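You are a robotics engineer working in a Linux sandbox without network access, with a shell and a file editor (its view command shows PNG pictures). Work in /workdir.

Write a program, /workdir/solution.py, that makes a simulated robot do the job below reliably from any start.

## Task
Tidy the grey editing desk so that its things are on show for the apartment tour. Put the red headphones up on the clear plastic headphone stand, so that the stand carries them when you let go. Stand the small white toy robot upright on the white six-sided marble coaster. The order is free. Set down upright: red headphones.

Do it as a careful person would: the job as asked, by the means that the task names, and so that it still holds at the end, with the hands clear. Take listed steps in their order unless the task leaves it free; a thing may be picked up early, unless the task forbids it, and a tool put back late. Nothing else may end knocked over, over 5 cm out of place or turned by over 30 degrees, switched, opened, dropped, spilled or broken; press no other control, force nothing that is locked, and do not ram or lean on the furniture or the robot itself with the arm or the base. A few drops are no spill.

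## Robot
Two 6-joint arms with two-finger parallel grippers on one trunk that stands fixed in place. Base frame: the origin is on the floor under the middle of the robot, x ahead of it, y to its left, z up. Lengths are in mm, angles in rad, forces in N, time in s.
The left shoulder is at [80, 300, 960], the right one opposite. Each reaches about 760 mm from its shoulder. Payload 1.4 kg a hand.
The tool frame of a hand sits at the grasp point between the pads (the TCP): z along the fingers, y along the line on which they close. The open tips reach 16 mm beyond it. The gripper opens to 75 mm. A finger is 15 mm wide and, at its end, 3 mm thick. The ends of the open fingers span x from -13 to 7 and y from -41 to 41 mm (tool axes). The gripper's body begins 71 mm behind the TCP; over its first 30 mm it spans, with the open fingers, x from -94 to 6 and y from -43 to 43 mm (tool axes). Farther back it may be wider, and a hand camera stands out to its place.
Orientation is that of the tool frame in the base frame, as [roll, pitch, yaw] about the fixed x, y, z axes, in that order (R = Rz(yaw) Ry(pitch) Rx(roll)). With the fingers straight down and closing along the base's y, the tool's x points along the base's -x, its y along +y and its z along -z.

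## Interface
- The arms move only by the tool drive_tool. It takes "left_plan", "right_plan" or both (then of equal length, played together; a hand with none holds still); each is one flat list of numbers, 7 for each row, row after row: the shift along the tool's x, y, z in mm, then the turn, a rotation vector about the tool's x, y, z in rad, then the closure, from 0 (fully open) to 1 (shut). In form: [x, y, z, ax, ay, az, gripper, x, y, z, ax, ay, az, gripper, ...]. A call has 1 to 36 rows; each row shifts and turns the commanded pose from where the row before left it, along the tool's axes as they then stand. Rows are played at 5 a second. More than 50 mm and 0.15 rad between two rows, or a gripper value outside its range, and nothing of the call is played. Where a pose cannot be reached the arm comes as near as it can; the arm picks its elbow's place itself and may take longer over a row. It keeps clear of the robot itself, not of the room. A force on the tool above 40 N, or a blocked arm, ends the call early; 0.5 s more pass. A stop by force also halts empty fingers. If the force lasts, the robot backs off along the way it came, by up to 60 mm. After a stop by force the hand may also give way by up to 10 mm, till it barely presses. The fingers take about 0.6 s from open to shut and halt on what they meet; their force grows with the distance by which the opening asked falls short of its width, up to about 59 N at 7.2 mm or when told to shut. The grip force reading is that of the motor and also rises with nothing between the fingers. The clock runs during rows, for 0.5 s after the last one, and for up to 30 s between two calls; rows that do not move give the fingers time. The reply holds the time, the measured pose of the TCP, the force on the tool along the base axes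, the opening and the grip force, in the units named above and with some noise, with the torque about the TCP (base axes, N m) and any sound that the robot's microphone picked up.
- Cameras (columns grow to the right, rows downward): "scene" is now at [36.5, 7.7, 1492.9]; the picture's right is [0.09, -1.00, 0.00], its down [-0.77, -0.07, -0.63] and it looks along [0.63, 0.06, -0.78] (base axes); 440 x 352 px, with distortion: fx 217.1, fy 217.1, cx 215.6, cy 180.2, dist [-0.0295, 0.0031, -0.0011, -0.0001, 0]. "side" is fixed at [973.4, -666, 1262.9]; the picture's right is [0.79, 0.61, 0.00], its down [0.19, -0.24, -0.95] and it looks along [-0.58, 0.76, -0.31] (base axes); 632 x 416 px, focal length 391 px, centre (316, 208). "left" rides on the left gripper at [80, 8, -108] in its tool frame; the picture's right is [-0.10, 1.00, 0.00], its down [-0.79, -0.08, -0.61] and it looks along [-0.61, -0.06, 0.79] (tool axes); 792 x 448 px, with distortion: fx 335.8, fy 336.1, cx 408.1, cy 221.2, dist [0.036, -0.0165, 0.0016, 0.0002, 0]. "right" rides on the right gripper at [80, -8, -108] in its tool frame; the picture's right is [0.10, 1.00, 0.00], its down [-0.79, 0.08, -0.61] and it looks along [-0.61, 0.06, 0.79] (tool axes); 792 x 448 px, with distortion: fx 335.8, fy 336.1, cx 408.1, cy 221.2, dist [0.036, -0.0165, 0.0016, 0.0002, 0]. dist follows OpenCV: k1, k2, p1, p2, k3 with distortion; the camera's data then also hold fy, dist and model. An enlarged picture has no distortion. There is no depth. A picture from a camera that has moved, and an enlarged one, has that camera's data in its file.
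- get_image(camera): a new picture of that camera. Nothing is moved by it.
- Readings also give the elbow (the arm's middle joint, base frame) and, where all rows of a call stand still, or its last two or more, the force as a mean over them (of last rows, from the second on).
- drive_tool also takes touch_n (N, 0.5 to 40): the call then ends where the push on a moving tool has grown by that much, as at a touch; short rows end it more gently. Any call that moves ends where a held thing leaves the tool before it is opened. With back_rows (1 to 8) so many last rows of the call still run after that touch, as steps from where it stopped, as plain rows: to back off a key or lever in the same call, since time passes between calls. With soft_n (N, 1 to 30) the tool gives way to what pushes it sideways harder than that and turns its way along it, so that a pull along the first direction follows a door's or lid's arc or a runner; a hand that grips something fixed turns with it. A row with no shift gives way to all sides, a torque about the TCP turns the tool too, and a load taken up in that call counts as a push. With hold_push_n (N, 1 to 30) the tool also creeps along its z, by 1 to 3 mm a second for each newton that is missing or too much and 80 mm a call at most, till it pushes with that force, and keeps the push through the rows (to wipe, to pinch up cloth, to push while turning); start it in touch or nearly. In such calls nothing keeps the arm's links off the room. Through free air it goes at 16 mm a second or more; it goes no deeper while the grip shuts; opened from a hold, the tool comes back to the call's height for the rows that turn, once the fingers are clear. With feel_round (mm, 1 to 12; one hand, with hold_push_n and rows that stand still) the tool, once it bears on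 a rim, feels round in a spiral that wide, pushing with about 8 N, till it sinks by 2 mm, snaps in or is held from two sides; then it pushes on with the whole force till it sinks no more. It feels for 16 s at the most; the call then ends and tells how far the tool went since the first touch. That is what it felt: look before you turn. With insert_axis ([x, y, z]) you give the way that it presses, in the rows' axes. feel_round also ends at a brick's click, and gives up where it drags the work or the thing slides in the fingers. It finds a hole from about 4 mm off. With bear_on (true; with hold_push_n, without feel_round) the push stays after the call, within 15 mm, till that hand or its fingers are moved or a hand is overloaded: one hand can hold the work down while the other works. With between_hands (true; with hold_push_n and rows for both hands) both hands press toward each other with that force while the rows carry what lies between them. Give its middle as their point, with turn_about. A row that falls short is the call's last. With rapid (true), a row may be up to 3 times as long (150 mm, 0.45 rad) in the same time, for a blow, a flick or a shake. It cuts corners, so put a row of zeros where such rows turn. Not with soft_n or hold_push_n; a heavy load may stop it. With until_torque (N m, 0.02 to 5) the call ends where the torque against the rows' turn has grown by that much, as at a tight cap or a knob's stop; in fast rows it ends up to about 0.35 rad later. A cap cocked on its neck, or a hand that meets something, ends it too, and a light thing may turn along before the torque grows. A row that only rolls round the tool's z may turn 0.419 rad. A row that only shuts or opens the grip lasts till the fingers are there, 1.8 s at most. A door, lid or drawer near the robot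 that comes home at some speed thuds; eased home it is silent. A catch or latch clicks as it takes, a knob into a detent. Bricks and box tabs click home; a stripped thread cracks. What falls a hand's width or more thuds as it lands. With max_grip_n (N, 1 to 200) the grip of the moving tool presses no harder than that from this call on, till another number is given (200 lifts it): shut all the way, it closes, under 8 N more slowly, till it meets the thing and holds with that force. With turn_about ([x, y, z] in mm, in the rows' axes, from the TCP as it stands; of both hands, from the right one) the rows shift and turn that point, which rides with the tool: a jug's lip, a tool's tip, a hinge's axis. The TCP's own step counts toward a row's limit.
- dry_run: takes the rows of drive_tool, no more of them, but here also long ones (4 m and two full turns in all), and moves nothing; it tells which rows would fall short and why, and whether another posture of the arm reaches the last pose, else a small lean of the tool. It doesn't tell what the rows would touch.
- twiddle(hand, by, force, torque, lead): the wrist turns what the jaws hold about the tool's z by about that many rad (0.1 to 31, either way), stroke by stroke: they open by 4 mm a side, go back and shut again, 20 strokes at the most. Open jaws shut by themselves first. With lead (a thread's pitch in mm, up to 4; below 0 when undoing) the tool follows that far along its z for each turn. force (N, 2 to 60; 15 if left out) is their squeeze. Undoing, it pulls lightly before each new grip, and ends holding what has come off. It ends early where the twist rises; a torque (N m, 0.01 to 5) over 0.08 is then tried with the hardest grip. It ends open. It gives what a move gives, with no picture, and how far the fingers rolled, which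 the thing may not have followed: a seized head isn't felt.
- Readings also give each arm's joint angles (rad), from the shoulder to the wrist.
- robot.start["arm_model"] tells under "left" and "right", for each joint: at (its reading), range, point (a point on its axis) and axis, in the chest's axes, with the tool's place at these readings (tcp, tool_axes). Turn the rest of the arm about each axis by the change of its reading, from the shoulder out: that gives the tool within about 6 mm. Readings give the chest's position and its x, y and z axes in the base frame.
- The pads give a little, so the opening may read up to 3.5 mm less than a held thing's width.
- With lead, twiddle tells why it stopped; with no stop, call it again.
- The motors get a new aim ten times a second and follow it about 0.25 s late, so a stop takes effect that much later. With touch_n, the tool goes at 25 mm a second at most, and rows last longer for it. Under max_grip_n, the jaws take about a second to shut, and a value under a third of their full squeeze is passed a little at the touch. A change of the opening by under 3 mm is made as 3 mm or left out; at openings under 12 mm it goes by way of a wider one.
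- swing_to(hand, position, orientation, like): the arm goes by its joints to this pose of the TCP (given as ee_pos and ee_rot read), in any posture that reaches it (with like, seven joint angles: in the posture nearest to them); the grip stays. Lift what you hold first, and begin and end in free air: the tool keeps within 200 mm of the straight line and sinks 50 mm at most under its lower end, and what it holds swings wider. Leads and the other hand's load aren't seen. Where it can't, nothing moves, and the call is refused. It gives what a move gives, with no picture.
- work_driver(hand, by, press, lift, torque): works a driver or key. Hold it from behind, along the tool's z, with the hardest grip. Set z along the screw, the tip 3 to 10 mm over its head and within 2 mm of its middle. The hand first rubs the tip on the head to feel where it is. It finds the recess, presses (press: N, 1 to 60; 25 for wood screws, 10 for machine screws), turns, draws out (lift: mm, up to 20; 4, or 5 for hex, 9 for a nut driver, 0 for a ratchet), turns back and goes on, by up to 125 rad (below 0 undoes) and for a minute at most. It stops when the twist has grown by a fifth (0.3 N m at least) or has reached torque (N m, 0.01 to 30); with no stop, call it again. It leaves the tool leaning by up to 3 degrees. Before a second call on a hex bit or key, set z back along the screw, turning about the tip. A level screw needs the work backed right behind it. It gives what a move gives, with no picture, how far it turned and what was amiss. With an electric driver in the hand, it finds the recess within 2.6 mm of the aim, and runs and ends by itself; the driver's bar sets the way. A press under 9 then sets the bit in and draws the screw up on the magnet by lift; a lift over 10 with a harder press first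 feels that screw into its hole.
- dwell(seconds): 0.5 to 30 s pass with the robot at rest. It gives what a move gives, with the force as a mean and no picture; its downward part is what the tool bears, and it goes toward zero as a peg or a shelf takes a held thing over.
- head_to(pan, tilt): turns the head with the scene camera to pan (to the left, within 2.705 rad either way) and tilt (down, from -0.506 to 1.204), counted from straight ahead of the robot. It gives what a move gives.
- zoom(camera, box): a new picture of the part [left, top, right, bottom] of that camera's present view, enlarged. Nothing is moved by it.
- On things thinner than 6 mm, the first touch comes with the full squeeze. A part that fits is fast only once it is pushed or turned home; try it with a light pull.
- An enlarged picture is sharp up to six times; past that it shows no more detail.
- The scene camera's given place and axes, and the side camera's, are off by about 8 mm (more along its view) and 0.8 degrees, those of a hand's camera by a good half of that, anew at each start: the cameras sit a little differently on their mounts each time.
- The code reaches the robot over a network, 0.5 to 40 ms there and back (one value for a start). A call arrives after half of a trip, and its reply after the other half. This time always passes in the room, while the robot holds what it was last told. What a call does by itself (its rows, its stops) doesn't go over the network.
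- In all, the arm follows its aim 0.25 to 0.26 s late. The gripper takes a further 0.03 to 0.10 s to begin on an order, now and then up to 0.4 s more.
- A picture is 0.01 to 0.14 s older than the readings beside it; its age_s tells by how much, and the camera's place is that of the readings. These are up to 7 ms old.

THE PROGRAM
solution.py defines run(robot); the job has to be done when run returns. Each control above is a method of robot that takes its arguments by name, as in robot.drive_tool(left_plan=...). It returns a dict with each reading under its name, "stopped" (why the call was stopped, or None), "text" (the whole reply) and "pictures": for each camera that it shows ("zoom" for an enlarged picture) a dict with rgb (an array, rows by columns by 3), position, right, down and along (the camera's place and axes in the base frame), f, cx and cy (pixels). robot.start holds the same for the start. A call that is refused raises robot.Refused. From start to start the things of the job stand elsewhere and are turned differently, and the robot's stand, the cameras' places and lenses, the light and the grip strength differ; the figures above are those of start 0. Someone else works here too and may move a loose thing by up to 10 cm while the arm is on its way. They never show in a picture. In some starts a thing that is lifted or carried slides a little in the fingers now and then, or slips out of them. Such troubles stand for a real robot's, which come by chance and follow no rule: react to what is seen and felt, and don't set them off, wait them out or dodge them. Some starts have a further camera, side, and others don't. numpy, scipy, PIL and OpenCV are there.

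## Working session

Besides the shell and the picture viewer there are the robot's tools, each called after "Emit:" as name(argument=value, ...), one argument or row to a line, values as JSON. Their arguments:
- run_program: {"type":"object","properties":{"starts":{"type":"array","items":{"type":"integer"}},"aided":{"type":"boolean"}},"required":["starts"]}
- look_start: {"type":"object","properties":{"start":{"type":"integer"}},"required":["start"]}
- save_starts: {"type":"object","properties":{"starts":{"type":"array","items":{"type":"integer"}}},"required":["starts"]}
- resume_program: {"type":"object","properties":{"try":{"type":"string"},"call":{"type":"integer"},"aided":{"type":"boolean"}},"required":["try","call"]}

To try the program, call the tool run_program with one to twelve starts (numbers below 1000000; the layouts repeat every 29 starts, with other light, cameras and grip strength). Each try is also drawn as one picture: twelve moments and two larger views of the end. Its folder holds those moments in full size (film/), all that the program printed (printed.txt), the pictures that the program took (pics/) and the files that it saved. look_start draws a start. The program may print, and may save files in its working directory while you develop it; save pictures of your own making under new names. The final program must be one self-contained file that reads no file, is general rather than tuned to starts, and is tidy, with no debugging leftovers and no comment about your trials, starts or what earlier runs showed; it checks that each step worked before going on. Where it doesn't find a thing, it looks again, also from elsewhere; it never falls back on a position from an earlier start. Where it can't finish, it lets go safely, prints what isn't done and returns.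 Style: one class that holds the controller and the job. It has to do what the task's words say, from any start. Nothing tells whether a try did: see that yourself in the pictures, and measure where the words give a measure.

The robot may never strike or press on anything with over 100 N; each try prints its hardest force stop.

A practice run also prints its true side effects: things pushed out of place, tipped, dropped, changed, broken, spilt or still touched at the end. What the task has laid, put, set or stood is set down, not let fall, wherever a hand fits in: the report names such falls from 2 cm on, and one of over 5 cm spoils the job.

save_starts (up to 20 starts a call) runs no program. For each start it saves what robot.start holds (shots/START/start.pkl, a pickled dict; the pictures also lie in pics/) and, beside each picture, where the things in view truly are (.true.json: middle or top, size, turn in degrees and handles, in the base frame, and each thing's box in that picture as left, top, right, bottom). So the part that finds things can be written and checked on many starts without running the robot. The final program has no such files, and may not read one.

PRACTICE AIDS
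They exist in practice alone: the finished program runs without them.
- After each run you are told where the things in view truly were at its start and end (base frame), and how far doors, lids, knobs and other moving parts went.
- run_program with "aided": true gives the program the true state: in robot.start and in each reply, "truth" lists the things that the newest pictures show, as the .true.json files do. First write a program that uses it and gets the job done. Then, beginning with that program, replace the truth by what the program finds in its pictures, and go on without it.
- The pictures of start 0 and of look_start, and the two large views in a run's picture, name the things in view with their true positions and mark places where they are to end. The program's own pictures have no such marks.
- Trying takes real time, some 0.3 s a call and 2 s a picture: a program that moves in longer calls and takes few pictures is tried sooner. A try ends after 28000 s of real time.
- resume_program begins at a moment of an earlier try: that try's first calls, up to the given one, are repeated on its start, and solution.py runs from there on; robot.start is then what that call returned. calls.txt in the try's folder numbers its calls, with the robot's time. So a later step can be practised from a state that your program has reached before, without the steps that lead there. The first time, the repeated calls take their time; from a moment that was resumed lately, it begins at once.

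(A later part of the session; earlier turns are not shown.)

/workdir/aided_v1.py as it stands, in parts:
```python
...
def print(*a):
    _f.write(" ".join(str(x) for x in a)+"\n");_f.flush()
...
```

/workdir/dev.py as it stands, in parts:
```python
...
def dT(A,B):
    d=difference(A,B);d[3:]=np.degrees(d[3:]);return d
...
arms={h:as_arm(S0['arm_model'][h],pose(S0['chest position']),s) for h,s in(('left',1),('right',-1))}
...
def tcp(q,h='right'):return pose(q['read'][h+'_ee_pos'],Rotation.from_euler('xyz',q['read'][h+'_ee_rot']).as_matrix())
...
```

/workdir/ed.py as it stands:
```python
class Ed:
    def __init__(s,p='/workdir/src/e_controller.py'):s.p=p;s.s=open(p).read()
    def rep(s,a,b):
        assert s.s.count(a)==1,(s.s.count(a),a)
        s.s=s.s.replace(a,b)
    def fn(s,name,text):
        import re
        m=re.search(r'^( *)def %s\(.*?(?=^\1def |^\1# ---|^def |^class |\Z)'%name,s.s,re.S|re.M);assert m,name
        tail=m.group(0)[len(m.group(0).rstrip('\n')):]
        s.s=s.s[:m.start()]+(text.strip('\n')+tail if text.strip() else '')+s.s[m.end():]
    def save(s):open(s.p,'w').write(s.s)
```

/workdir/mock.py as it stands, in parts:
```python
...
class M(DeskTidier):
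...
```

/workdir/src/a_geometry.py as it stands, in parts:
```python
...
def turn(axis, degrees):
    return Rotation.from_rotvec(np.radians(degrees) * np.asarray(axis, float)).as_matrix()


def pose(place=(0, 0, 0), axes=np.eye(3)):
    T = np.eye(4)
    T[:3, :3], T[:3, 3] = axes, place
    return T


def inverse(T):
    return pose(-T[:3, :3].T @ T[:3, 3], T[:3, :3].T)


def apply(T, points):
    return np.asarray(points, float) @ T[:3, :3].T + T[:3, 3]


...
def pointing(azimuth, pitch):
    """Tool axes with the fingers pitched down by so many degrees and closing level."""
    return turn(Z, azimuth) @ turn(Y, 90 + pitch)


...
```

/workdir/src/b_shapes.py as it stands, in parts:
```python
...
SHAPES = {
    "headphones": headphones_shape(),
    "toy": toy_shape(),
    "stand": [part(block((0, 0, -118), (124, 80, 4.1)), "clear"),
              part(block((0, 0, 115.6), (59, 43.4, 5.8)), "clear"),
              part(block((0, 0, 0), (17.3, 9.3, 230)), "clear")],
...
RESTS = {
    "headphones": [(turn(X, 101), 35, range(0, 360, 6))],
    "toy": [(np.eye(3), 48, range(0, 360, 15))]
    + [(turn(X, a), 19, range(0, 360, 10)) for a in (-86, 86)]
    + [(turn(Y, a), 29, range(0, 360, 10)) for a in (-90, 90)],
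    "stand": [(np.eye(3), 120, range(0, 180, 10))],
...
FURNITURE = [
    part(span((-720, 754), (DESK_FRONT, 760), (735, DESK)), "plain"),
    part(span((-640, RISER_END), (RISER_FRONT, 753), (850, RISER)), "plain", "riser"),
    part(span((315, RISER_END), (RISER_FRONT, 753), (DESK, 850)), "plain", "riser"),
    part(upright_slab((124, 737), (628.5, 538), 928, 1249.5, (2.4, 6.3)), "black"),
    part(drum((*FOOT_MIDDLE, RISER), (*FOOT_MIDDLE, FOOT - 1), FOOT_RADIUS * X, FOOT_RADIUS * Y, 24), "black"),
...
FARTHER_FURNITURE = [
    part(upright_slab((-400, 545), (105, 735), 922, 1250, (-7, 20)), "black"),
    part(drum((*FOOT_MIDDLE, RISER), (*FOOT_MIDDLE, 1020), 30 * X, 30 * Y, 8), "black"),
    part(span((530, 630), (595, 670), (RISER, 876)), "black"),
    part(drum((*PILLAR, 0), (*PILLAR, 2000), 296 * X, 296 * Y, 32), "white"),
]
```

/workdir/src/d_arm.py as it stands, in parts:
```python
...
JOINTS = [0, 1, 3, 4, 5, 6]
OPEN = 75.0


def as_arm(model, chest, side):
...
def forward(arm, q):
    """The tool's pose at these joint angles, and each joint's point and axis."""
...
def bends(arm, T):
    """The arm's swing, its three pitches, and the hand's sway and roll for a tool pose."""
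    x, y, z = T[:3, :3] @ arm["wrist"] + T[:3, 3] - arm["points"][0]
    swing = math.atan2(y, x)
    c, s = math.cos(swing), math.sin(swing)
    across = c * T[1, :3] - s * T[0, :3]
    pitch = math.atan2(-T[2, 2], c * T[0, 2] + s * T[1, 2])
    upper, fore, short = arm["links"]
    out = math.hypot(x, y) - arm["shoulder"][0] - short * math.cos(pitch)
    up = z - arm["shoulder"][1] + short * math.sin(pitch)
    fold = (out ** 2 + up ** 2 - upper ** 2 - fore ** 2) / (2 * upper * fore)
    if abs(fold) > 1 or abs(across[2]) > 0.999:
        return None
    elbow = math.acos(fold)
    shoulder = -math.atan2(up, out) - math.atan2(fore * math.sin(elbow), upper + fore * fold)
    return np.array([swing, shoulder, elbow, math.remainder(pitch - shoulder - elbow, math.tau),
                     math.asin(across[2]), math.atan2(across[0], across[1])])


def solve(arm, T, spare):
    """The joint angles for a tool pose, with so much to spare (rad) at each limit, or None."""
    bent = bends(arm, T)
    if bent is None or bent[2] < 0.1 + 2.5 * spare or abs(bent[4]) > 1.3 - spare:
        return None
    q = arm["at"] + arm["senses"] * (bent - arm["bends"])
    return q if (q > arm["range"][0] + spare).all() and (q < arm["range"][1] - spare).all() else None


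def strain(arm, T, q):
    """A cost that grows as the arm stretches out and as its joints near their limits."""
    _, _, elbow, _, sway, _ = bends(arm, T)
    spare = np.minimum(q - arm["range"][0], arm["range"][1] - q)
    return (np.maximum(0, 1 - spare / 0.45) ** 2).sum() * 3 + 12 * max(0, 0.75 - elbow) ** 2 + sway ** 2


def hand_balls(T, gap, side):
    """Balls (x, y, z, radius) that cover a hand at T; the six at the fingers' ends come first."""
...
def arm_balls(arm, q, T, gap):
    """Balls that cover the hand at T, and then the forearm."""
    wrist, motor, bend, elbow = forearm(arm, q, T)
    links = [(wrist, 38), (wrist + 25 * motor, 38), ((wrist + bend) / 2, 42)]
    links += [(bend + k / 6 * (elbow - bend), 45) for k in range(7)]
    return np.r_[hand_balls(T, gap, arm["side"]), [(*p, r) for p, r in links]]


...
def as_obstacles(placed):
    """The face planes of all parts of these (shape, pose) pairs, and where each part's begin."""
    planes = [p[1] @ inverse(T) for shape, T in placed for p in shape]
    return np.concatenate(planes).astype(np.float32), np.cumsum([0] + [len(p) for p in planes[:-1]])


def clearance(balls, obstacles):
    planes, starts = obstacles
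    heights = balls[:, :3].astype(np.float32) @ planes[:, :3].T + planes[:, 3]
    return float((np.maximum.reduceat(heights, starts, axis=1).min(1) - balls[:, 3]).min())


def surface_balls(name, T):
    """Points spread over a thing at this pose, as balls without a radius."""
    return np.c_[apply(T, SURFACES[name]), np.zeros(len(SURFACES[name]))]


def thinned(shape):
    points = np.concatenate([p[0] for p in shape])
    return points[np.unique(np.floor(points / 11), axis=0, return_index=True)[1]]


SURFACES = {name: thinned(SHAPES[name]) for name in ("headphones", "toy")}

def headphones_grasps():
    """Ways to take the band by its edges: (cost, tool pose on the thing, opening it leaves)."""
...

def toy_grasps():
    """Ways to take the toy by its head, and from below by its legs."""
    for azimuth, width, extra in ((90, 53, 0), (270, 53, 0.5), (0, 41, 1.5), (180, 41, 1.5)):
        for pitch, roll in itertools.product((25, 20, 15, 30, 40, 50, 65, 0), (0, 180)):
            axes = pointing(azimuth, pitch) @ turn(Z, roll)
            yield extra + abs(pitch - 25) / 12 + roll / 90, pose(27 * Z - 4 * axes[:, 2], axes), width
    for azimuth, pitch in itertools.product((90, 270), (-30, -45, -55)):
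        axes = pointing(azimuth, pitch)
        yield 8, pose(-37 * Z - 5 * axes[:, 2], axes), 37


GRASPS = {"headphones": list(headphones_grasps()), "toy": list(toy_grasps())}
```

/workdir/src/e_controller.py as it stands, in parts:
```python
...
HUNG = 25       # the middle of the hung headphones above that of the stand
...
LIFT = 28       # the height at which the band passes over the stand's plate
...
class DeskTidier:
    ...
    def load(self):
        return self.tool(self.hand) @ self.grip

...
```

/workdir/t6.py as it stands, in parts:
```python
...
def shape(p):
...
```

```bash
cd /workdir; export OMP_NUM_THREADS=1 OPENBLAS_NUM_THREADS=1; cp -r src src_015; python - <<'P'
from ed import Ed
e=Ed('/workdir/src/d_arm.py')
i=e.s.index('def thinned');j=e.s.index('SURFACES = ')
e.s=e.s[:i]+'''def surface(shape):
    """Points about a finger's width apart on the faces of a shape."""
    points = []
    for corners, planes, *_ in shape:
        middles = np.r_[corners, ((corners[:, None] + corners) / 2).reshape(-1, 3)]
        points.append(middles[(middles @ planes[:, :3].T + planes[:, 3]).max(1) > -0.5])
    points = np.concatenate(points)
    return points[np.unique(np.floor(points / 12), axis=0, return_index=True)[1]]


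def hidden_share(eye, points, balls):
    """The share of these points that the balls hide from an eye."""
    rays, centres = points - eye, balls[:, :3] - eye
    along = rays @ centres.T / np.linalg.norm(rays, axis=1)[:, None]
    return ((centres ** 2).sum(1) - along ** 2 < balls[:, 3] ** 2).any(1).mean()


'''+e.s[j:]
e.rep('thinned(SHAPES[name])','surface(SHAPES[name])')
e.rep('''    if abs(fold) > 1 or abs(across[2]) > 0.999:
        return None
    elbow = math.acos(fold)
''','''    fold = min(max(fold, -1), math.cos(STRAIGHT))
    elbow = math.acos(fold)
''')
e.rep('''math.asin(across[2]), math.atan2(across[0], across[1])])''','''math.atan2(across[2], math.hypot(*across[:2])), math.atan2(across[0], across[1])])''')
e.rep('OPEN = 75.0\n','OPEN = 75.0\nSTRAIGHT = 0.17    # the least bend of the elbow (rad)\n')
e.fn('solve','''
def solve(arm, T, spare):
    """The joint angles for a tool pose, with so much to spare (rad) at each limit, or None."""
    bent = bends(arm, T)
    if bent[2] < STRAIGHT + 0.01 + 1.4 * spare or abs(bent[4]) > 1.3 - spare:
        return None
    q = arm["at"] + arm["senses"] * (bent - arm["bends"])
    return q if (q > arm["range"][0] + spare).all() and (q < arm["range"][1] - spare).all() else None


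def within_reach(arm, T):
    """This tool pose, or else one near it that the joints allow."""
    if solve(arm, T, 0.02) is not None:
        return T
    q = arm["at"] + arm["senses"] * (bends(arm, T) - arm["bends"])
    return forward(arm, q.clip(arm["range"][0] + 0.02, arm["range"][1] - 0.02))[0]
''')
i=e.s.index('def toy_grasps')
e.s=e.s[:i]+'''def toy_grasps():
    """Ways to take the toy squarely by its head."""
    for azimuth, width, extra in ((90, 53, 0), (270, 53, 0.5), (0, 41, 1.5), (180, 41, 1.5)):
        for pitch, roll in itertools.product((25, 20, 15, 30, 40, 50, 65, 0), (0, 180)):
            axes = pointing(azimuth, pitch) @ turn(Z, roll)
            yield extra + abs(pitch - 25) / 12 + roll / 90, pose(27 * Z - 4 * axes[:, 2], axes), width


def rough_toy_grasps():
    """Ways to take a fallen toy, by its head or legs and askew, that only do to bring it into the open."""
    itself, points = as_obstacles([(SHAPES["toy"], pose())]), SURFACES["toy"]
    for azimuth, skew, pitch, roll, (height, cost) in itertools.product(
            (0, 30, 90, 150, 180, 210, 270, 330), (0, 15, -15, 30, -30, 45, -45), range(-60, 76, 15), (0, 180),
            ((27, 5), (-35, 7))):
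        axes = turn(Z, azimuth) @ turn(X, skew) @ pointing(0, pitch) @ turn(Z, roll)
        grasp = pose(height * Z - 4 * axes[:, 2], axes)
        balls = hand_balls(grasp, OPEN, 0)
        if clearance(balls[:6], itself) > 0 and clearance(balls[6:], itself) > 3:
            x, y, z = apply(inverse(grasp), points).T
            yield cost + (skew / 20) ** 2 + (azimuth % 90 > 0), grasp, np.ptp(y[(abs(x) < 10) & (abs(z) < 16)])


GRASPS = {"headphones": list(headphones_grasps()), "toy": list(toy_grasps())}
ROUGH_GRASPS = {"headphones": [], "toy": list(rough_toy_grasps())}
'''
e.save()
e=Ed('/workdir/src/b_shapes.py')
e.rep('''    + [(turn(X, a), 19, range(0, 360, 10)) for a in (-86, 86)]
    + [(turn(Y, a), 29, range(0, 360, 10)) for a in (-90, 90)],''','''    + [(turn(X, a), 19, range(0, 360, 10)) for a in (-86, 86)]
    + [(turn(X, 90) @ turn(Z, a), 28, range(0, 360, 12)) for a in (60, 90, 120, -60, -90, -120)],''')
e.save()
P
python - <<'P'
import time;t=time.time()
from mock import *
print(time.time()-t,{k:len(v) for k,v in SURFACES.items()},len(ROUGH_GRASPS['toy']),np.percentile([g[2] for g in ROUGH_GRASPS['toy']],[0,10,50,90,100]))
P=np.concatenate([p[0] for p in SHAPES['toy']]);print([round(-(P@a.T)[:,2].min(),1) for a,_,_ in RESTS['toy']])
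for n in (27,16):
    m=M(n);ar=as_obstacles([(FURNITURE[1:]+FARTHER_FURNITURE,m.room)]);mid=m.things['stand'][:3,3]
    print(n)
    for off in (0,10,-10):
        row=[]
        for yaw in range(42,150,9):
            g=pose(mid+HUNG*Z,turn(Z,yaw))@pose((0,off,0))
            row.append('%3d/%3d'%(clearance(surface_balls('headphones',g),ar),min(clearance(surface_balls('headphones',g@pose((0,b,LIFT))),ar) for b in(0,25,50,75,105))))
        print('%3d'%off,*row)
print(list(range(42,150,9)))
a=arms['right'];m=M(2);mid=m.things['stand'][:3,3]
for gi in (0,3,5,18,19,16):
    row=[]
    for yaw in range(54,150,12):
        goal=pose(mid+(HUNG+LIFT)*Z,turn(Z,yaw));G=goal@GRASPS['headphones'][gi][1];q=solve(a,G,0.07)
        row.append('  - ' if q is None else '%.2f'%hidden_share(np.array((36,0,1493)),apply(goal,SURFACES['headphones']),arm_balls(a,q,G,30)))
    print(gi,*row)
# does my model foresee the out-of-reach rows?
L=pickle.load(open('runs/015_start201/log.pkl','rb'));aim=None;h='right'
for i,(c,k,r,p) in enumerate(L[:172]):
    if aim is None:aim=tcp(dict(read=r))
    if c=='drive_tool' and 'right_plan' in k:
        for j,row in enumerate(np.array(k['right_plan']).reshape(-1,7)):
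            aim=aim@pose(row[:3],Rotation.from_rotvec(row[3:6]).as_matrix())
            if solve(a,aim,0.02) is None and i>150:print(i+1,j+1,np.degrees(a["at"] + a["senses"] * (bends(a, aim) - a["bends"])),dT(within_reach(a,aim),aim),[l[55:130] for l in r['text'].split('\n') if 'reach' in l])
        if 'reach' in r['text']:break
P
```

```text
0.7982680797576904 {'headphones': 656, 'toy': 138} 1519 [28.7 37.2 51.7 57.8 82.3]
[np.float64(47.9), np.float64(19.6), np.float64(21.3), np.float64(29.5), np.float64(30.7), np.float64(29.5), np.float64(29.5), np.float64(30.7), np.float64(29.5)]
27
  0   7/-12   0/ -5  -2/ -2  -2/  0  -2/  1   0/  3   0/  3  -1/  3  -2/  0  -1/  0   0/  2   7/  8
 10  -2/-13  -3/ -5  -4/ -1  -3/  0  -2/  2   0/  3  -1/  4   1/  2   0/  3   2/  5  10/ 12  16/ 16
-10  17/-12   9/ -5   2/ -1   0/  0   0/  1   0/  2   1/  3   0/  2  -2/  0  -5/ -1  -4/  0  -1/  0
16
  0   7/ 10   9/ 14  10/ 14   7/ 14   7/ 10   9/ 11  13/ 14  17/ 17  22/ 22  28/ 28  36/ 36  39/ 39
 10   7/ 10   9/ 15   7/ 16   9/ 14  12/ 15  16/ 18  21/ 21  26/ 26  31/ 31  38/ 38  46/ 46  46/ 46
-10   8/ 11   8/ 15   9/ 14   9/ 11   7/ 10   3/  9   6/  9   8/ 11  13/ 13  18/ 18  26/ 26  33/ 33
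[42, 51, 60, 69, 78, 87, 96, 105, 114, 123, 132, 141]
0 0.52 0.36 0.16 0.11 0.09 0.06   -    - 
3 0.44 0.30 0.13 0.09 0.07 0.05   -    - 
5   -    -    -  0.07 0.05 0.04   -    - 
18   -    -  0.39 0.49 0.70 0.63 0.53 0.41
19   -    -    -    -    -    -    -    - 
16   -    -  0.73 0.60 0.62 0.45 0.40 0.36
163 3 [  9.2  94.   23.5 -74.1 106.7 -36.7] [-1.4 -0.3  0.3 -0.   0.  -0. ] []
163 4 [  9.4  94.7  23.5 -76.6 107.  -37.8] [-6.5 -1.1  1.2 -0.   0.  -0. ] []
163 5 [  9.4  95.1  23.5 -78.3 107.2 -38.5] [-10.1  -1.7   1.8  -0.    0.   -0. ] []
165 1 [  9.7  95.2  23.5 -78.9 108.  -39.7] [-13.3  -2.3   2.4  -0.    0.   -0. ] []
165 2 [ 10.   95.3  23.5 -79.9 109.2 -41.6] [-18.3  -3.2   3.3  -0.    0.   -0. ] []
165 3 [ 10.4  95.4  23.5 -81.2 110.6 -43.9] [-24.5  -4.5   4.5  -0.    0.   -0. ] []
165 4 [ 10.7  95.5  23.5 -82.3 111.7 -45.8] [-29.9  -5.7   5.5  -0.    0.   -0. ] []
165 5 [ 10.9  95.5  23.5 -83.1 112.4 -47.1] [-33.6  -6.5   6.2  -0.    0.   -0. ] []
167 1 [ 11.1  95.6  23.5 -83.9 113.2 -48.3] [-38.7  -7.6   7.3  -0.    0.   -0. ] ["an: row 1 (row 1: the arm can't take that pose from this posture; short by "]
167 2 [ 11.3  95.8  23.5 -85.2 114.5 -50.3] [-46.8  -9.3   8.9  -0.    0.   -0. ] ["an: row 1 (row 1: the arm can't take that pose from this posture; short by "]
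167 3 [ 11.5  95.9  23.5 -86.5 115.8 -52.3] [-55.1 -11.2  10.7  -0.    0.   -0. ] ["an: row 1 (row 1: the arm can't take that pose from this posture; short by "]
167 4 [ 11.6  96.   23.5 -87.4 116.6 -53.6] [-58.9 -12.1  10.5  -0.1   0.6  -0. ] ["an: row 1 (row 1: the arm can't take that pose from this posture; short by "]
```

```bash
cd /workdir && ls && wc -l src/*.py && cat build.sh && cat src/head.txt && cat src/a_geometry.py
```

```text
__pycache__
aided_v1.py
build.sh
bundle.py
d.sh
data.py
dev.py
ed.py
fingers.pkl
kin.py
lay.py
mc.py
mc2.py
mock.py
mont.py
phones.pkl
pics
room.pkl
runs
shapes_dev.py
shots
show.py
solution.py
src
src_015
stand.pkl
start0
summ.py
summ2.py
t1.py
t2.py
t3.py
t4.py
t5.py
t6.py
tl.py
toy.pkl
util.py
v
wide.py
  122 src/a_geometry.py
   90 src/b_shapes.py
  208 src/c_vision.py
  189 src/d_arm.py
    8 src/droptest.py
  686 src/e_controller.py
   23 src/inject.py
   57 src/z_dev.py
 1383 total
#!/bin/bash
# build.sh [dev]
cd /workdir
python - "$1" <<'P'
import sys,glob
t=[open(f).read().strip('\n') for f in sorted(glob.glob('src/[a-e]_*.py'))]
s=open('src/head.txt').read()+t[0]+'\n\n\n'+'\n\n\n'.join(t[1:])+'\n'
if sys.argv[1]: s+='\n\n'+open('src/z_dev.py').read()
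if sys.argv[1] not in('','dev'): s+='\n\n'+open('src/%s.py'%sys.argv[1]).read()
open('solution.py','w').write(s)
P
python -m py_compile solution.py && wc -l solution.py
"""Hangs the red headphones on the clear stand and stands the toy robot on the marble coaster.

Things are found by fitting the edges of simple shapes to the camera pictures. Grasps and routes are
planned with the arms' kinematics, and each step is checked by sight or feel before the next begins.
Lengths are in mm."""
import contextlib
import itertools
import math

import cv2
import numpy as np
from scipy.spatial import ConvexHull
from scipy.spatial.transform import Rotation

X, Y, Z = np.eye(3)


# ---------------------------------------------------------------- poses

def turn(axis, degrees):
    return Rotation.from_rotvec(np.radians(degrees) * np.asarray(axis, float)).as_matrix()


def pose(place=(0, 0, 0), axes=np.eye(3)):
    T = np.eye(4)
    T[:3, :3], T[:3, 3] = axes, place
    return T


def inverse(T):
    return pose(-T[:3, :3].T @ T[:3, 3], T[:3, :3].T)


def apply(T, points):
    return np.asarray(points, float) @ T[:3, :3].T + T[:3, 3]


def shifted(T, by):
    return pose(T[:3, 3] + by, T[:3, :3])


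def difference(A, B):
    """The shift (mm) and rotation vector (rad) that take pose B to pose A, in base axes."""
    return np.r_[A[:3, 3] - B[:3, 3], Rotation.from_matrix(A[:3, :3] @ B[:3, :3].T).as_rotvec()]


def moved(T, step):
    return pose(T[:3, 3] + step[:3], Rotation.from_rotvec(step[3:]).as_matrix() @ T[:3, :3])


def turned(T, axis, degrees, about):
    R = turn(axis, degrees)
    return pose(about - R @ about, R) @ T


def apart(A, B):
    """How far apart two poses are in mm, with a turn counted at arm's length."""
    step = difference(A, B)
    return max(np.linalg.norm(step[:3]), 260 * np.linalg.norm(step[3:]))


def between(A, B, share, pivot=np.eye(4)):
    """The pose that share of the way from A to B, on which a pivot riding on them goes straight."""
    return moved(A @ pivot, share * difference(B @ pivot, A @ pivot)) @ inverse(pivot)


def path_through(poses, pivot):
    path = [poses[0]]
    for A, B in zip(poses, poses[1:]):
        count = int(apart(A, B) / 18) + 1
        path += [between(A, B, k / count, pivot) for k in range(1, count + 1)]
    return path


def milestones(path):
    return np.cumsum([0] + [apart(A, B) + 1e-6 for A, B in zip(path, path[1:])])


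def paced(path, speed):
    """Poses along a path that ease in and out and are at most so many mm apart."""
    along = milestones(path)
    t = np.linspace(0, 1, int(1.35 * along[-1] / speed) + 2)[1:]
    marks = np.interp((t - 0.35 * np.sin(math.tau * t) / math.tau) * along[-1], along, range(len(path)))
    return [between(path[k], path[k + 1], mark - k)
            for mark, k in zip(marks, np.minimum(marks.astype(int), len(path) - 2))]


def heading(v):
    return np.degrees(np.arctan2(v[1], v[0]))


def tilt(T):
    return np.degrees(np.arccos(np.clip(T[2, 2], -1, 1)))


def pointing(azimuth, pitch):
    """Tool axes with the fingers pitched down by so many degrees and closing level."""
    return turn(Z, azimuth) @ turn(Y, 90 + pitch)


# ---------------------------------------------------------------- shapes
# A shape is a list of convex parts: (corners, face planes, look, group).

def part(points, look, group=None):
    points = np.asarray(points, float)
    planes = np.unique(ConvexHull(points).equations.round(3), axis=0)
    return points, planes, look, group or object()


def block(centre, size, rounding=0.0):
    """The corners of a box, with rounded edges if asked for."""
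    signs = np.array([(i, j, k) for i in (-1, 1) for j in (-1, 1) for k in (-1, 1)])
    corner = np.asarray(size) / 2 - rounding
    if rounding:
        ways = np.array([(i, j, k) for i in (0, 1) for j in (0, 1) for k in (0, 1)][1:])
        corner = corner + rounding * ways / np.linalg.norm(ways, axis=1)[:, None]
    return centre + (signs[:, None] * np.atleast_2d(corner)).reshape(-1, 3)


def ring(centre, a, b, count=16):
    """Points round an ellipse with the half axes a and b."""
    t = np.arange(count)[:, None] * 2 * np.pi / count
    return centre + np.cos(t) * a + np.sin(t) * b


def drum(start, end, a, b, count=16):
    return np.r_[ring(start, a, b, count), ring(end, a, b, count)]
```

```bash
cd /workdir && cat src/b_shapes.py
```

```text
def span(xs, ys, zs):
    return np.array([(x, y, z) for x in xs for y in ys for z in zs], float)


def mirrored(parts):
    return [part(points * (side, 1, 1), *rest) for side in (1, -1) for points, *rest in parts]


def headphones_shape():
    """Upright about their middle: x from cup to cup, z up to the top of the band."""
    band = np.array([(0, 100.6, 14.9), (29.9, 99.7, 15), (45.2, 95.6, 15), (63.4, 81.4, 14.9),
                     (79.2, 62.9, 14.9), (88.2, 41.1, 14.7), (91.7, 15.3, 15), (92.7, -3.7, 12.6),
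                     (89.8, -31.9, 6.3)])
    spine = band[:, :1] * X + band[:, 1:2] * Z
    outward = np.cross(np.r_[[X], np.gradient(spine, axis=0)[1:]], Y)
    outward *= band[:, 2:] / np.linalg.norm(outward, axis=1)[:, None]
    sections = [ring(c, a, 6.3 * Y, 12) for c, a in zip(spine, outward)]
    parts = [(np.r_[a, b], "band", "band") for a, b in zip(sections, sections[1:])]
    cup = pose((43.4, 0, -57), turn(Y, 17.9))
    for look, rings in (
            ("shell", [(0, 42.6, 51.9), (12, 42, 51.4), (19.7, 34.5, 43.6), (22.8, 30.4, 34.7)]),
            ("cushion", [(0, 42.6, 51.9), (-7.1, 43.9, 53.5), (-16.1, 40.3, 49.6)]),
            ("recess", [(-16.1, 24, 29.3), (-16.4, 24, 29.3)])):
        points = np.concatenate([ring(x * X, a * Y, b * Z, 20) for x, a, b in rings])
        parts.append((apply(cup, points), look))
    parts += [(block((87.1, y, -12.6), (7.3, 1, 31.1)), "bright") for y in (10.9, -10.9)]
    return mirrored(parts)


def toy_shape():
    """Upright about its middle, facing along -y."""
    return [part(block((0, 0, 27.4), (54.8, 41.9, 42.8), 12), "white"),
            part(block((0, 0, -9.6), (34.6, 26.6, 35.7), 5.9), "white"),
            part(block((0, -13.6, -9.4), (19.4, 0.3, 15.1)), "slate")] + mirrored([
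                (block((11, -1.4, -38), (15.9, 31.3, 19.8), 2.6), "white"),
                (drum((11, -22.6, 29), (11, -22.9, 29), 6.3 * X, 6.3 * Z), "slate"),
                (drum((20, 0, 27.3), (30.2, 0, 27.3), 6.6 * Y, 6.6 * Z), "slate"),
                (drum((14, 1.2, 6.7), (27.1, -4.3, -19.3), (0, 3.9, -0.8), (3.6, 0.4, 1.7), 12), "slate")])


def fingers_shape(gap):
    stations = [(16, -5.2, 6.2, 3.1), (-3.7, -21, 6, 6.1), (-19.1, -30.1, 6.5, 10.7),
                (-54.8, -53.6, 7.6, 24.3)]
    sections = [span((x0, x1), (gap / 2, gap / 2 + thick), (z,)) for z, x0, x1, thick in stations]
    return [part(np.r_[a, b] * (1, side, 1), "plain", side)
            for side in (1, -1) for a, b in zip(sections, sections[1:])]


def upright_slab(a, b, low, high, back):
    return [(*(np.add(end, k * np.array(back))), z) for end in (a, b) for k in (0, 1) for z in (low, high)]


SHAPES = {
    "headphones": headphones_shape(),
    "toy": toy_shape(),
    "stand": [part(block((0, 0, -118), (124, 80, 4.1)), "clear"),
              part(block((0, 0, 115.6), (59, 43.4, 5.8)), "clear"),
              part(block((0, 0, 0), (17.3, 9.3, 230)), "clear")],
    "coaster": [part(drum(5 * Z, 5.5 * Z, 58 * X, 58 * Y, 6), "bright")],
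}
# How each thing can rest: its axes, its middle's height, and the turns (degrees) worth trying.
RESTS = {
    "headphones": [(turn(X, 101), 35, range(0, 360, 6))],
    "toy": [(np.eye(3), 48, range(0, 360, 15))]
    + [(turn(X, a), 19, range(0, 360, 10)) for a in (-86, 86)]
    + [(turn(X, 90) @ turn(Z, a), 28, range(0, 360, 12)) for a in (60, 90, 120, -60, -90, -120)],
    "stand": [(np.eye(3), 120, range(0, 180, 10))],
    "coaster": [(np.eye(3), 5.5, range(0, 60, 10))],
}
LEANS = {"headphones": [(turn(X, a), height, range(0, 360, 10))
                        for a, height in ((85, 44), (65, 70), (45, 90), (20, 108))]}
# The furniture in its own frame: x along the desk, y toward its back, z up from the floor.
DESK, RISER, FOOT = 760, 860, 869
DESK_FRONT, DESK_END, RISER_FRONT, RISER_END = 183, 745, 480, 652
FOOT_MIDDLE, FOOT_RADIUS = (388, 664), 94
PILLAR = 755, -285
FURNITURE = [
    part(span((-720, 754), (DESK_FRONT, 760), (735, DESK)), "plain"),
    part(span((-640, RISER_END), (RISER_FRONT, 753), (850, RISER)), "plain", "riser"),
    part(span((315, RISER_END), (RISER_FRONT, 753), (DESK, 850)), "plain", "riser"),
    part(upright_slab((124, 737), (628.5, 538), 928, 1249.5, (2.4, 6.3)), "black"),
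    part(drum((*FOOT_MIDDLE, RISER), (*FOOT_MIDDLE, FOOT - 1), FOOT_RADIUS * X, FOOT_RADIUS * Y, 24), "black"),
    part(span((810, 1121), (222, 591), (758, 778)), "plain"),
]
FARTHER_FURNITURE = [
    part(upright_slab((-400, 545), (105, 735), 922, 1250, (-7, 20)), "black"),
    part(drum((*FOOT_MIDDLE, RISER), (*FOOT_MIDDLE, 1020), 30 * X, 30 * Y, 8), "black"),
    part(span((530, 630), (595, 670), (RISER, 876)), "black"),
    part(drum((*PILLAR, 0), (*PILLAR, 2000), 296 * X, 296 * Y, 32), "white"),
]
```

```bash
cd /workdir && cat src/d_arm.py
```

```text
# ---------------------------------------------------------------- the arms
SIDES = {"left": 1, "right": -1}
JOINTS = [0, 1, 3, 4, 5, 6]
OPEN = 75.0
STRAIGHT = 0.17    # the least bend of the elbow (rad)


def as_arm(model, chest, side):
    axes = np.array(model["axis"], float)[JOINTS] @ chest[:3, :3].T
    axes /= np.linalg.norm(axes, axis=1)[:, None]
    points = apply(chest, model["point"])[JOINTS]
    tool = chest @ pose(model["tcp"], Rotation.from_matrix(np.array(model["tool_axes"]).T).as_matrix())
    wrist = points[4] + axes[4] * (axes[4] @ (points[5] - points[4]))
    arm = {"at": np.array(model["at"])[JOINTS], "range": np.array(model["range"])[JOINTS].T,
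           "points": points, "axes": axes, "tool": tool, "side": side,
           "wrist": apply(inverse(tool), wrist),
           "shoulder": (np.hypot(*(points[1] - points[0])[:2]), points[1, 2] - points[0, 2]),
           "links": np.linalg.norm(np.diff([*points[1:4], wrist], axis=0), axis=1)}
    arm["bends"] = bends(arm, tool)
    arm["senses"] = np.sign(bends(arm, forward(arm, arm["at"] + 0.1)[0]) - arm["bends"])
    return arm


def forward(arm, q):
    """The tool's pose at these joint angles, and each joint's point and axis."""
    R, t, points, axes = np.eye(3), np.zeros(3), [], []
    for point, axis, angle in zip(arm["points"], arm["axes"], q - arm["at"]):
        points.append(R @ point + t)
        axes.append(R @ axis)
        R = R @ cv2.Rodrigues(axis * angle)[0]
        t = points[-1] - R @ point
    return pose(t, R) @ arm["tool"], np.array(points), np.array(axes)


def bends(arm, T):
    """The arm's swing, its three pitches, and the hand's sway and roll for a tool pose."""
    x, y, z = T[:3, :3] @ arm["wrist"] + T[:3, 3] - arm["points"][0]
    swing = math.atan2(y, x)
    c, s = math.cos(swing), math.sin(swing)
    across = c * T[1, :3] - s * T[0, :3]
    pitch = math.atan2(-T[2, 2], c * T[0, 2] + s * T[1, 2])
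    upper, fore, short = arm["links"]
    out = math.hypot(x, y) - arm["shoulder"][0] - short * math.cos(pitch)
    up = z - arm["shoulder"][1] + short * math.sin(pitch)
    fold = (out ** 2 + up ** 2 - upper ** 2 - fore ** 2) / (2 * upper * fore)
    fold = min(max(fold, -1), math.cos(STRAIGHT))
    elbow = math.acos(fold)
    shoulder = -math.atan2(up, out) - math.atan2(fore * math.sin(elbow), upper + fore * fold)
    return np.array([swing, shoulder, elbow, math.remainder(pitch - shoulder - elbow, math.tau),
                     math.atan2(across[2], math.hypot(*across[:2])), math.atan2(across[0], across[1])])


def solve(arm, T, spare):
    """The joint angles for a tool pose, with so much to spare (rad) at each limit, or None."""
    bent = bends(arm, T)
    if bent[2] < STRAIGHT + 0.01 + 1.4 * spare or abs(bent[4]) > 1.3 - spare:
        return None
    q = arm["at"] + arm["senses"] * (bent - arm["bends"])
    return q if (q > arm["range"][0] + spare).all() and (q < arm["range"][1] - spare).all() else None


def within_reach(arm, T):
    """This tool pose, or else one near it that the joints allow."""
    if solve(arm, T, 0.02) is not None:
        return T
    q = arm["at"] + arm["senses"] * (bends(arm, T) - arm["bends"])
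    return forward(arm, q.clip(arm["range"][0] + 0.02, arm["range"][1] - 0.02))[0]


def strain(arm, T, q):
    """A cost that grows as the arm stretches out and as its joints near their limits."""
    _, _, elbow, _, sway, _ = bends(arm, T)
    spare = np.minimum(q - arm["range"][0], arm["range"][1] - q)
    return (np.maximum(0, 1 - spare / 0.45) ** 2).sum() * 3 + 12 * max(0, 0.75 - elbow) ** 2 + sway ** 2


def hand_balls(T, gap, side):
    """Balls (x, y, z, radius) that cover a hand at T; the six at the fingers' ends come first."""
    finger = [(0, 2, 8, 2), (-7, 4, -10, 11), (-14, 8, -28, 19), (-6, 11, -52, 16),
              (-40, 11, -52, 18), (-75, 11, -54, 17)]
    balls = [(x, s * (y + gap / 2), z, r) for x, y, z, r in finger for s in (1, -1)]
    balls += [(x, y, -78, 22) for x in (-13, -44, -75) for y in (-24, 24)]
    balls += [(-43, 0, -110, 33), (-43, 0, -150, 34)]
    balls += [(x, 8 * side, -108, r) for x, r in ((5, 8), (25, 8), (45, 8), (80, 18))]
    balls = np.array(balls, float)
    return np.c_[apply(T, balls[:, :3]), balls[:, 3]]


def forearm(arm, q, T):
    """The wrist, the way to its motor, the bend before it and the elbow, for a hand that is seen at T."""
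    tool, points, axes = forward(arm, q)
    points = points + (T - tool)[:3, 3]
    return points[4], arm["side"] * axes[4], points[3], points[2]


def arm_balls(arm, q, T, gap):
    """Balls that cover the hand at T, and then the forearm."""
    wrist, motor, bend, elbow = forearm(arm, q, T)
    links = [(wrist, 38), (wrist + 25 * motor, 38), ((wrist + bend) / 2, 42)]
    links += [(bend + k / 6 * (elbow - bend), 45) for k in range(7)]
    return np.r_[hand_balls(T, gap, arm["side"]), [(*p, r) for p, r in links]]


def arm_shape(arm, q, T, gap):
    """Convex parts, in the base frame, that cover the hand at T and the forearm in a picture."""
    wrist, motor, bend, elbow = forearm(arm, q, T)
    parts = [p[0] for p in fingers_shape(gap)]
    parts += [block((-42, s * (gap / 2 + 12), -54), (98, 24, 24)) for s in (1, -1)]
    parts += [block((-44, 0, -72), (100, 86, 30)), drum((-43, 0, -80), (-43, 0, -175), 31 * X, 31 * Y),
              block((30, 8 * arm["side"], -108), (90, 10, 10)),
              block((80, 8 * arm["side"], -108), (30, 24, 30), 8)]
    parts = [apply(T, p) for p in parts]
    for a, b, size in ((wrist, wrist + 22 * motor, 72), (wrist, bend, 76), (bend, elbow, 86)):
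        parts.append(np.r_[block(a, [size] * 3, size / 2.5), block(b, [size] * 3, size / 2.5)])
    return [(p,) for p in parts]


def as_obstacles(placed):
    """The face planes of all parts of these (shape, pose) pairs, and where each part's begin."""
    planes = [p[1] @ inverse(T) for shape, T in placed for p in shape]
    return np.concatenate(planes).astype(np.float32), np.cumsum([0] + [len(p) for p in planes[:-1]])


def clearance(balls, obstacles):
    planes, starts = obstacles
    heights = balls[:, :3].astype(np.float32) @ planes[:, :3].T + planes[:, 3]
    return float((np.maximum.reduceat(heights, starts, axis=1).min(1) - balls[:, 3]).min())


def surface_balls(name, T):
    """Points spread over a thing at this pose, as balls without a radius."""
    return np.c_[apply(T, SURFACES[name]), np.zeros(len(SURFACES[name]))]


def surface(shape):
    """Points about a finger's width apart on the faces of a shape."""
    points = []
    for corners, planes, *_ in shape:
        middles = np.r_[corners, ((corners[:, None] + corners) / 2).reshape(-1, 3)]
        points.append(middles[(middles @ planes[:, :3].T + planes[:, 3]).max(1) > -0.5])
    points = np.concatenate(points)
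    return points[np.unique(np.floor(points / 12), axis=0, return_index=True)[1]]


def hidden_share(eye, points, balls):
    """The share of these points that the balls hide from an eye."""
    rays, centres = points - eye, balls[:, :3] - eye
    along = rays @ centres.T / np.linalg.norm(rays, axis=1)[:, None]
    return ((centres ** 2).sum(1) - along ** 2 < balls[:, 3] ** 2).any(1).mean()


SURFACES = {name: surface(SHAPES[name]) for name in ("headphones", "toy")}


def headphones_grasps():
    """Ways to take the band by its edges: (cost, tool pose on the thing, opening it leaves)."""
    itself = as_obstacles([(SHAPES["headphones"], pose())])
    for side, (place, angle, cost), pitch, roll in itertools.product(
            (-1, 1), (((85, 0, 48), 72, 0), ((69, 0, 75), 48, 2)), (0, 15, -15, 30, -30, 45, -45), (0, 180)):
        axes = turn(Y, side * (angle - 90)) @ pointing(-90, pitch) @ turn(Z, roll)
        grasp = pose(np.multiply(place, (side, 1, 1)), axes)
        if clearance(hand_balls(grasp, OPEN, 0)[6:], itself) > 10:
            yield cost + abs(pitch) / 10 + roll / 90, grasp, 30


def toy_grasps():
    """Ways to take the toy squarely by its head."""
    for azimuth, width, extra in ((90, 53, 0), (270, 53, 0.5), (0, 41, 1.5), (180, 41, 1.5)):
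        for pitch, roll in itertools.product((25, 20, 15, 30, 40, 50, 65, 0), (0, 180)):
            axes = pointing(azimuth, pitch) @ turn(Z, roll)
            yield extra + abs(pitch - 25) / 12 + roll / 90, pose(27 * Z - 4 * axes[:, 2], axes), width


def rough_toy_grasps():
    """Ways to take a fallen toy, by its head or legs and askew, that only do to bring it into the open."""
    itself, points = as_obstacles([(SHAPES["toy"], pose())]), SURFACES["toy"]
    for azimuth, skew, pitch, roll, (height, cost) in itertools.product(
            (0, 30, 90, 150, 180, 210, 270, 330), (0, 15, -15, 30, -30, 45, -45), range(-60, 76, 15), (0, 180),
            ((27, 5), (-35, 7))):
        axes = turn(Z, azimuth) @ turn(X, skew) @ pointing(0, pitch) @ turn(Z, roll)
        grasp = pose(height * Z - 4 * axes[:, 2], axes)
        balls = hand_balls(grasp, OPEN, 0)
        if clearance(balls[:6], itself) > 0 and clearance(balls[6:], itself) > 3:
            x, y, z = apply(inverse(grasp), points).T
            yield cost + (skew / 20) ** 2 + (azimuth % 90 > 0), grasp, np.ptp(y[(abs(x) < 10) & (abs(z) < 16)])


GRASPS = {"headphones": list(headphones_grasps()), "toy": list(toy_grasps())}
ROUGH_GRASPS = {"headphones": [], "toy": list(rough_toy_grasps())}
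```

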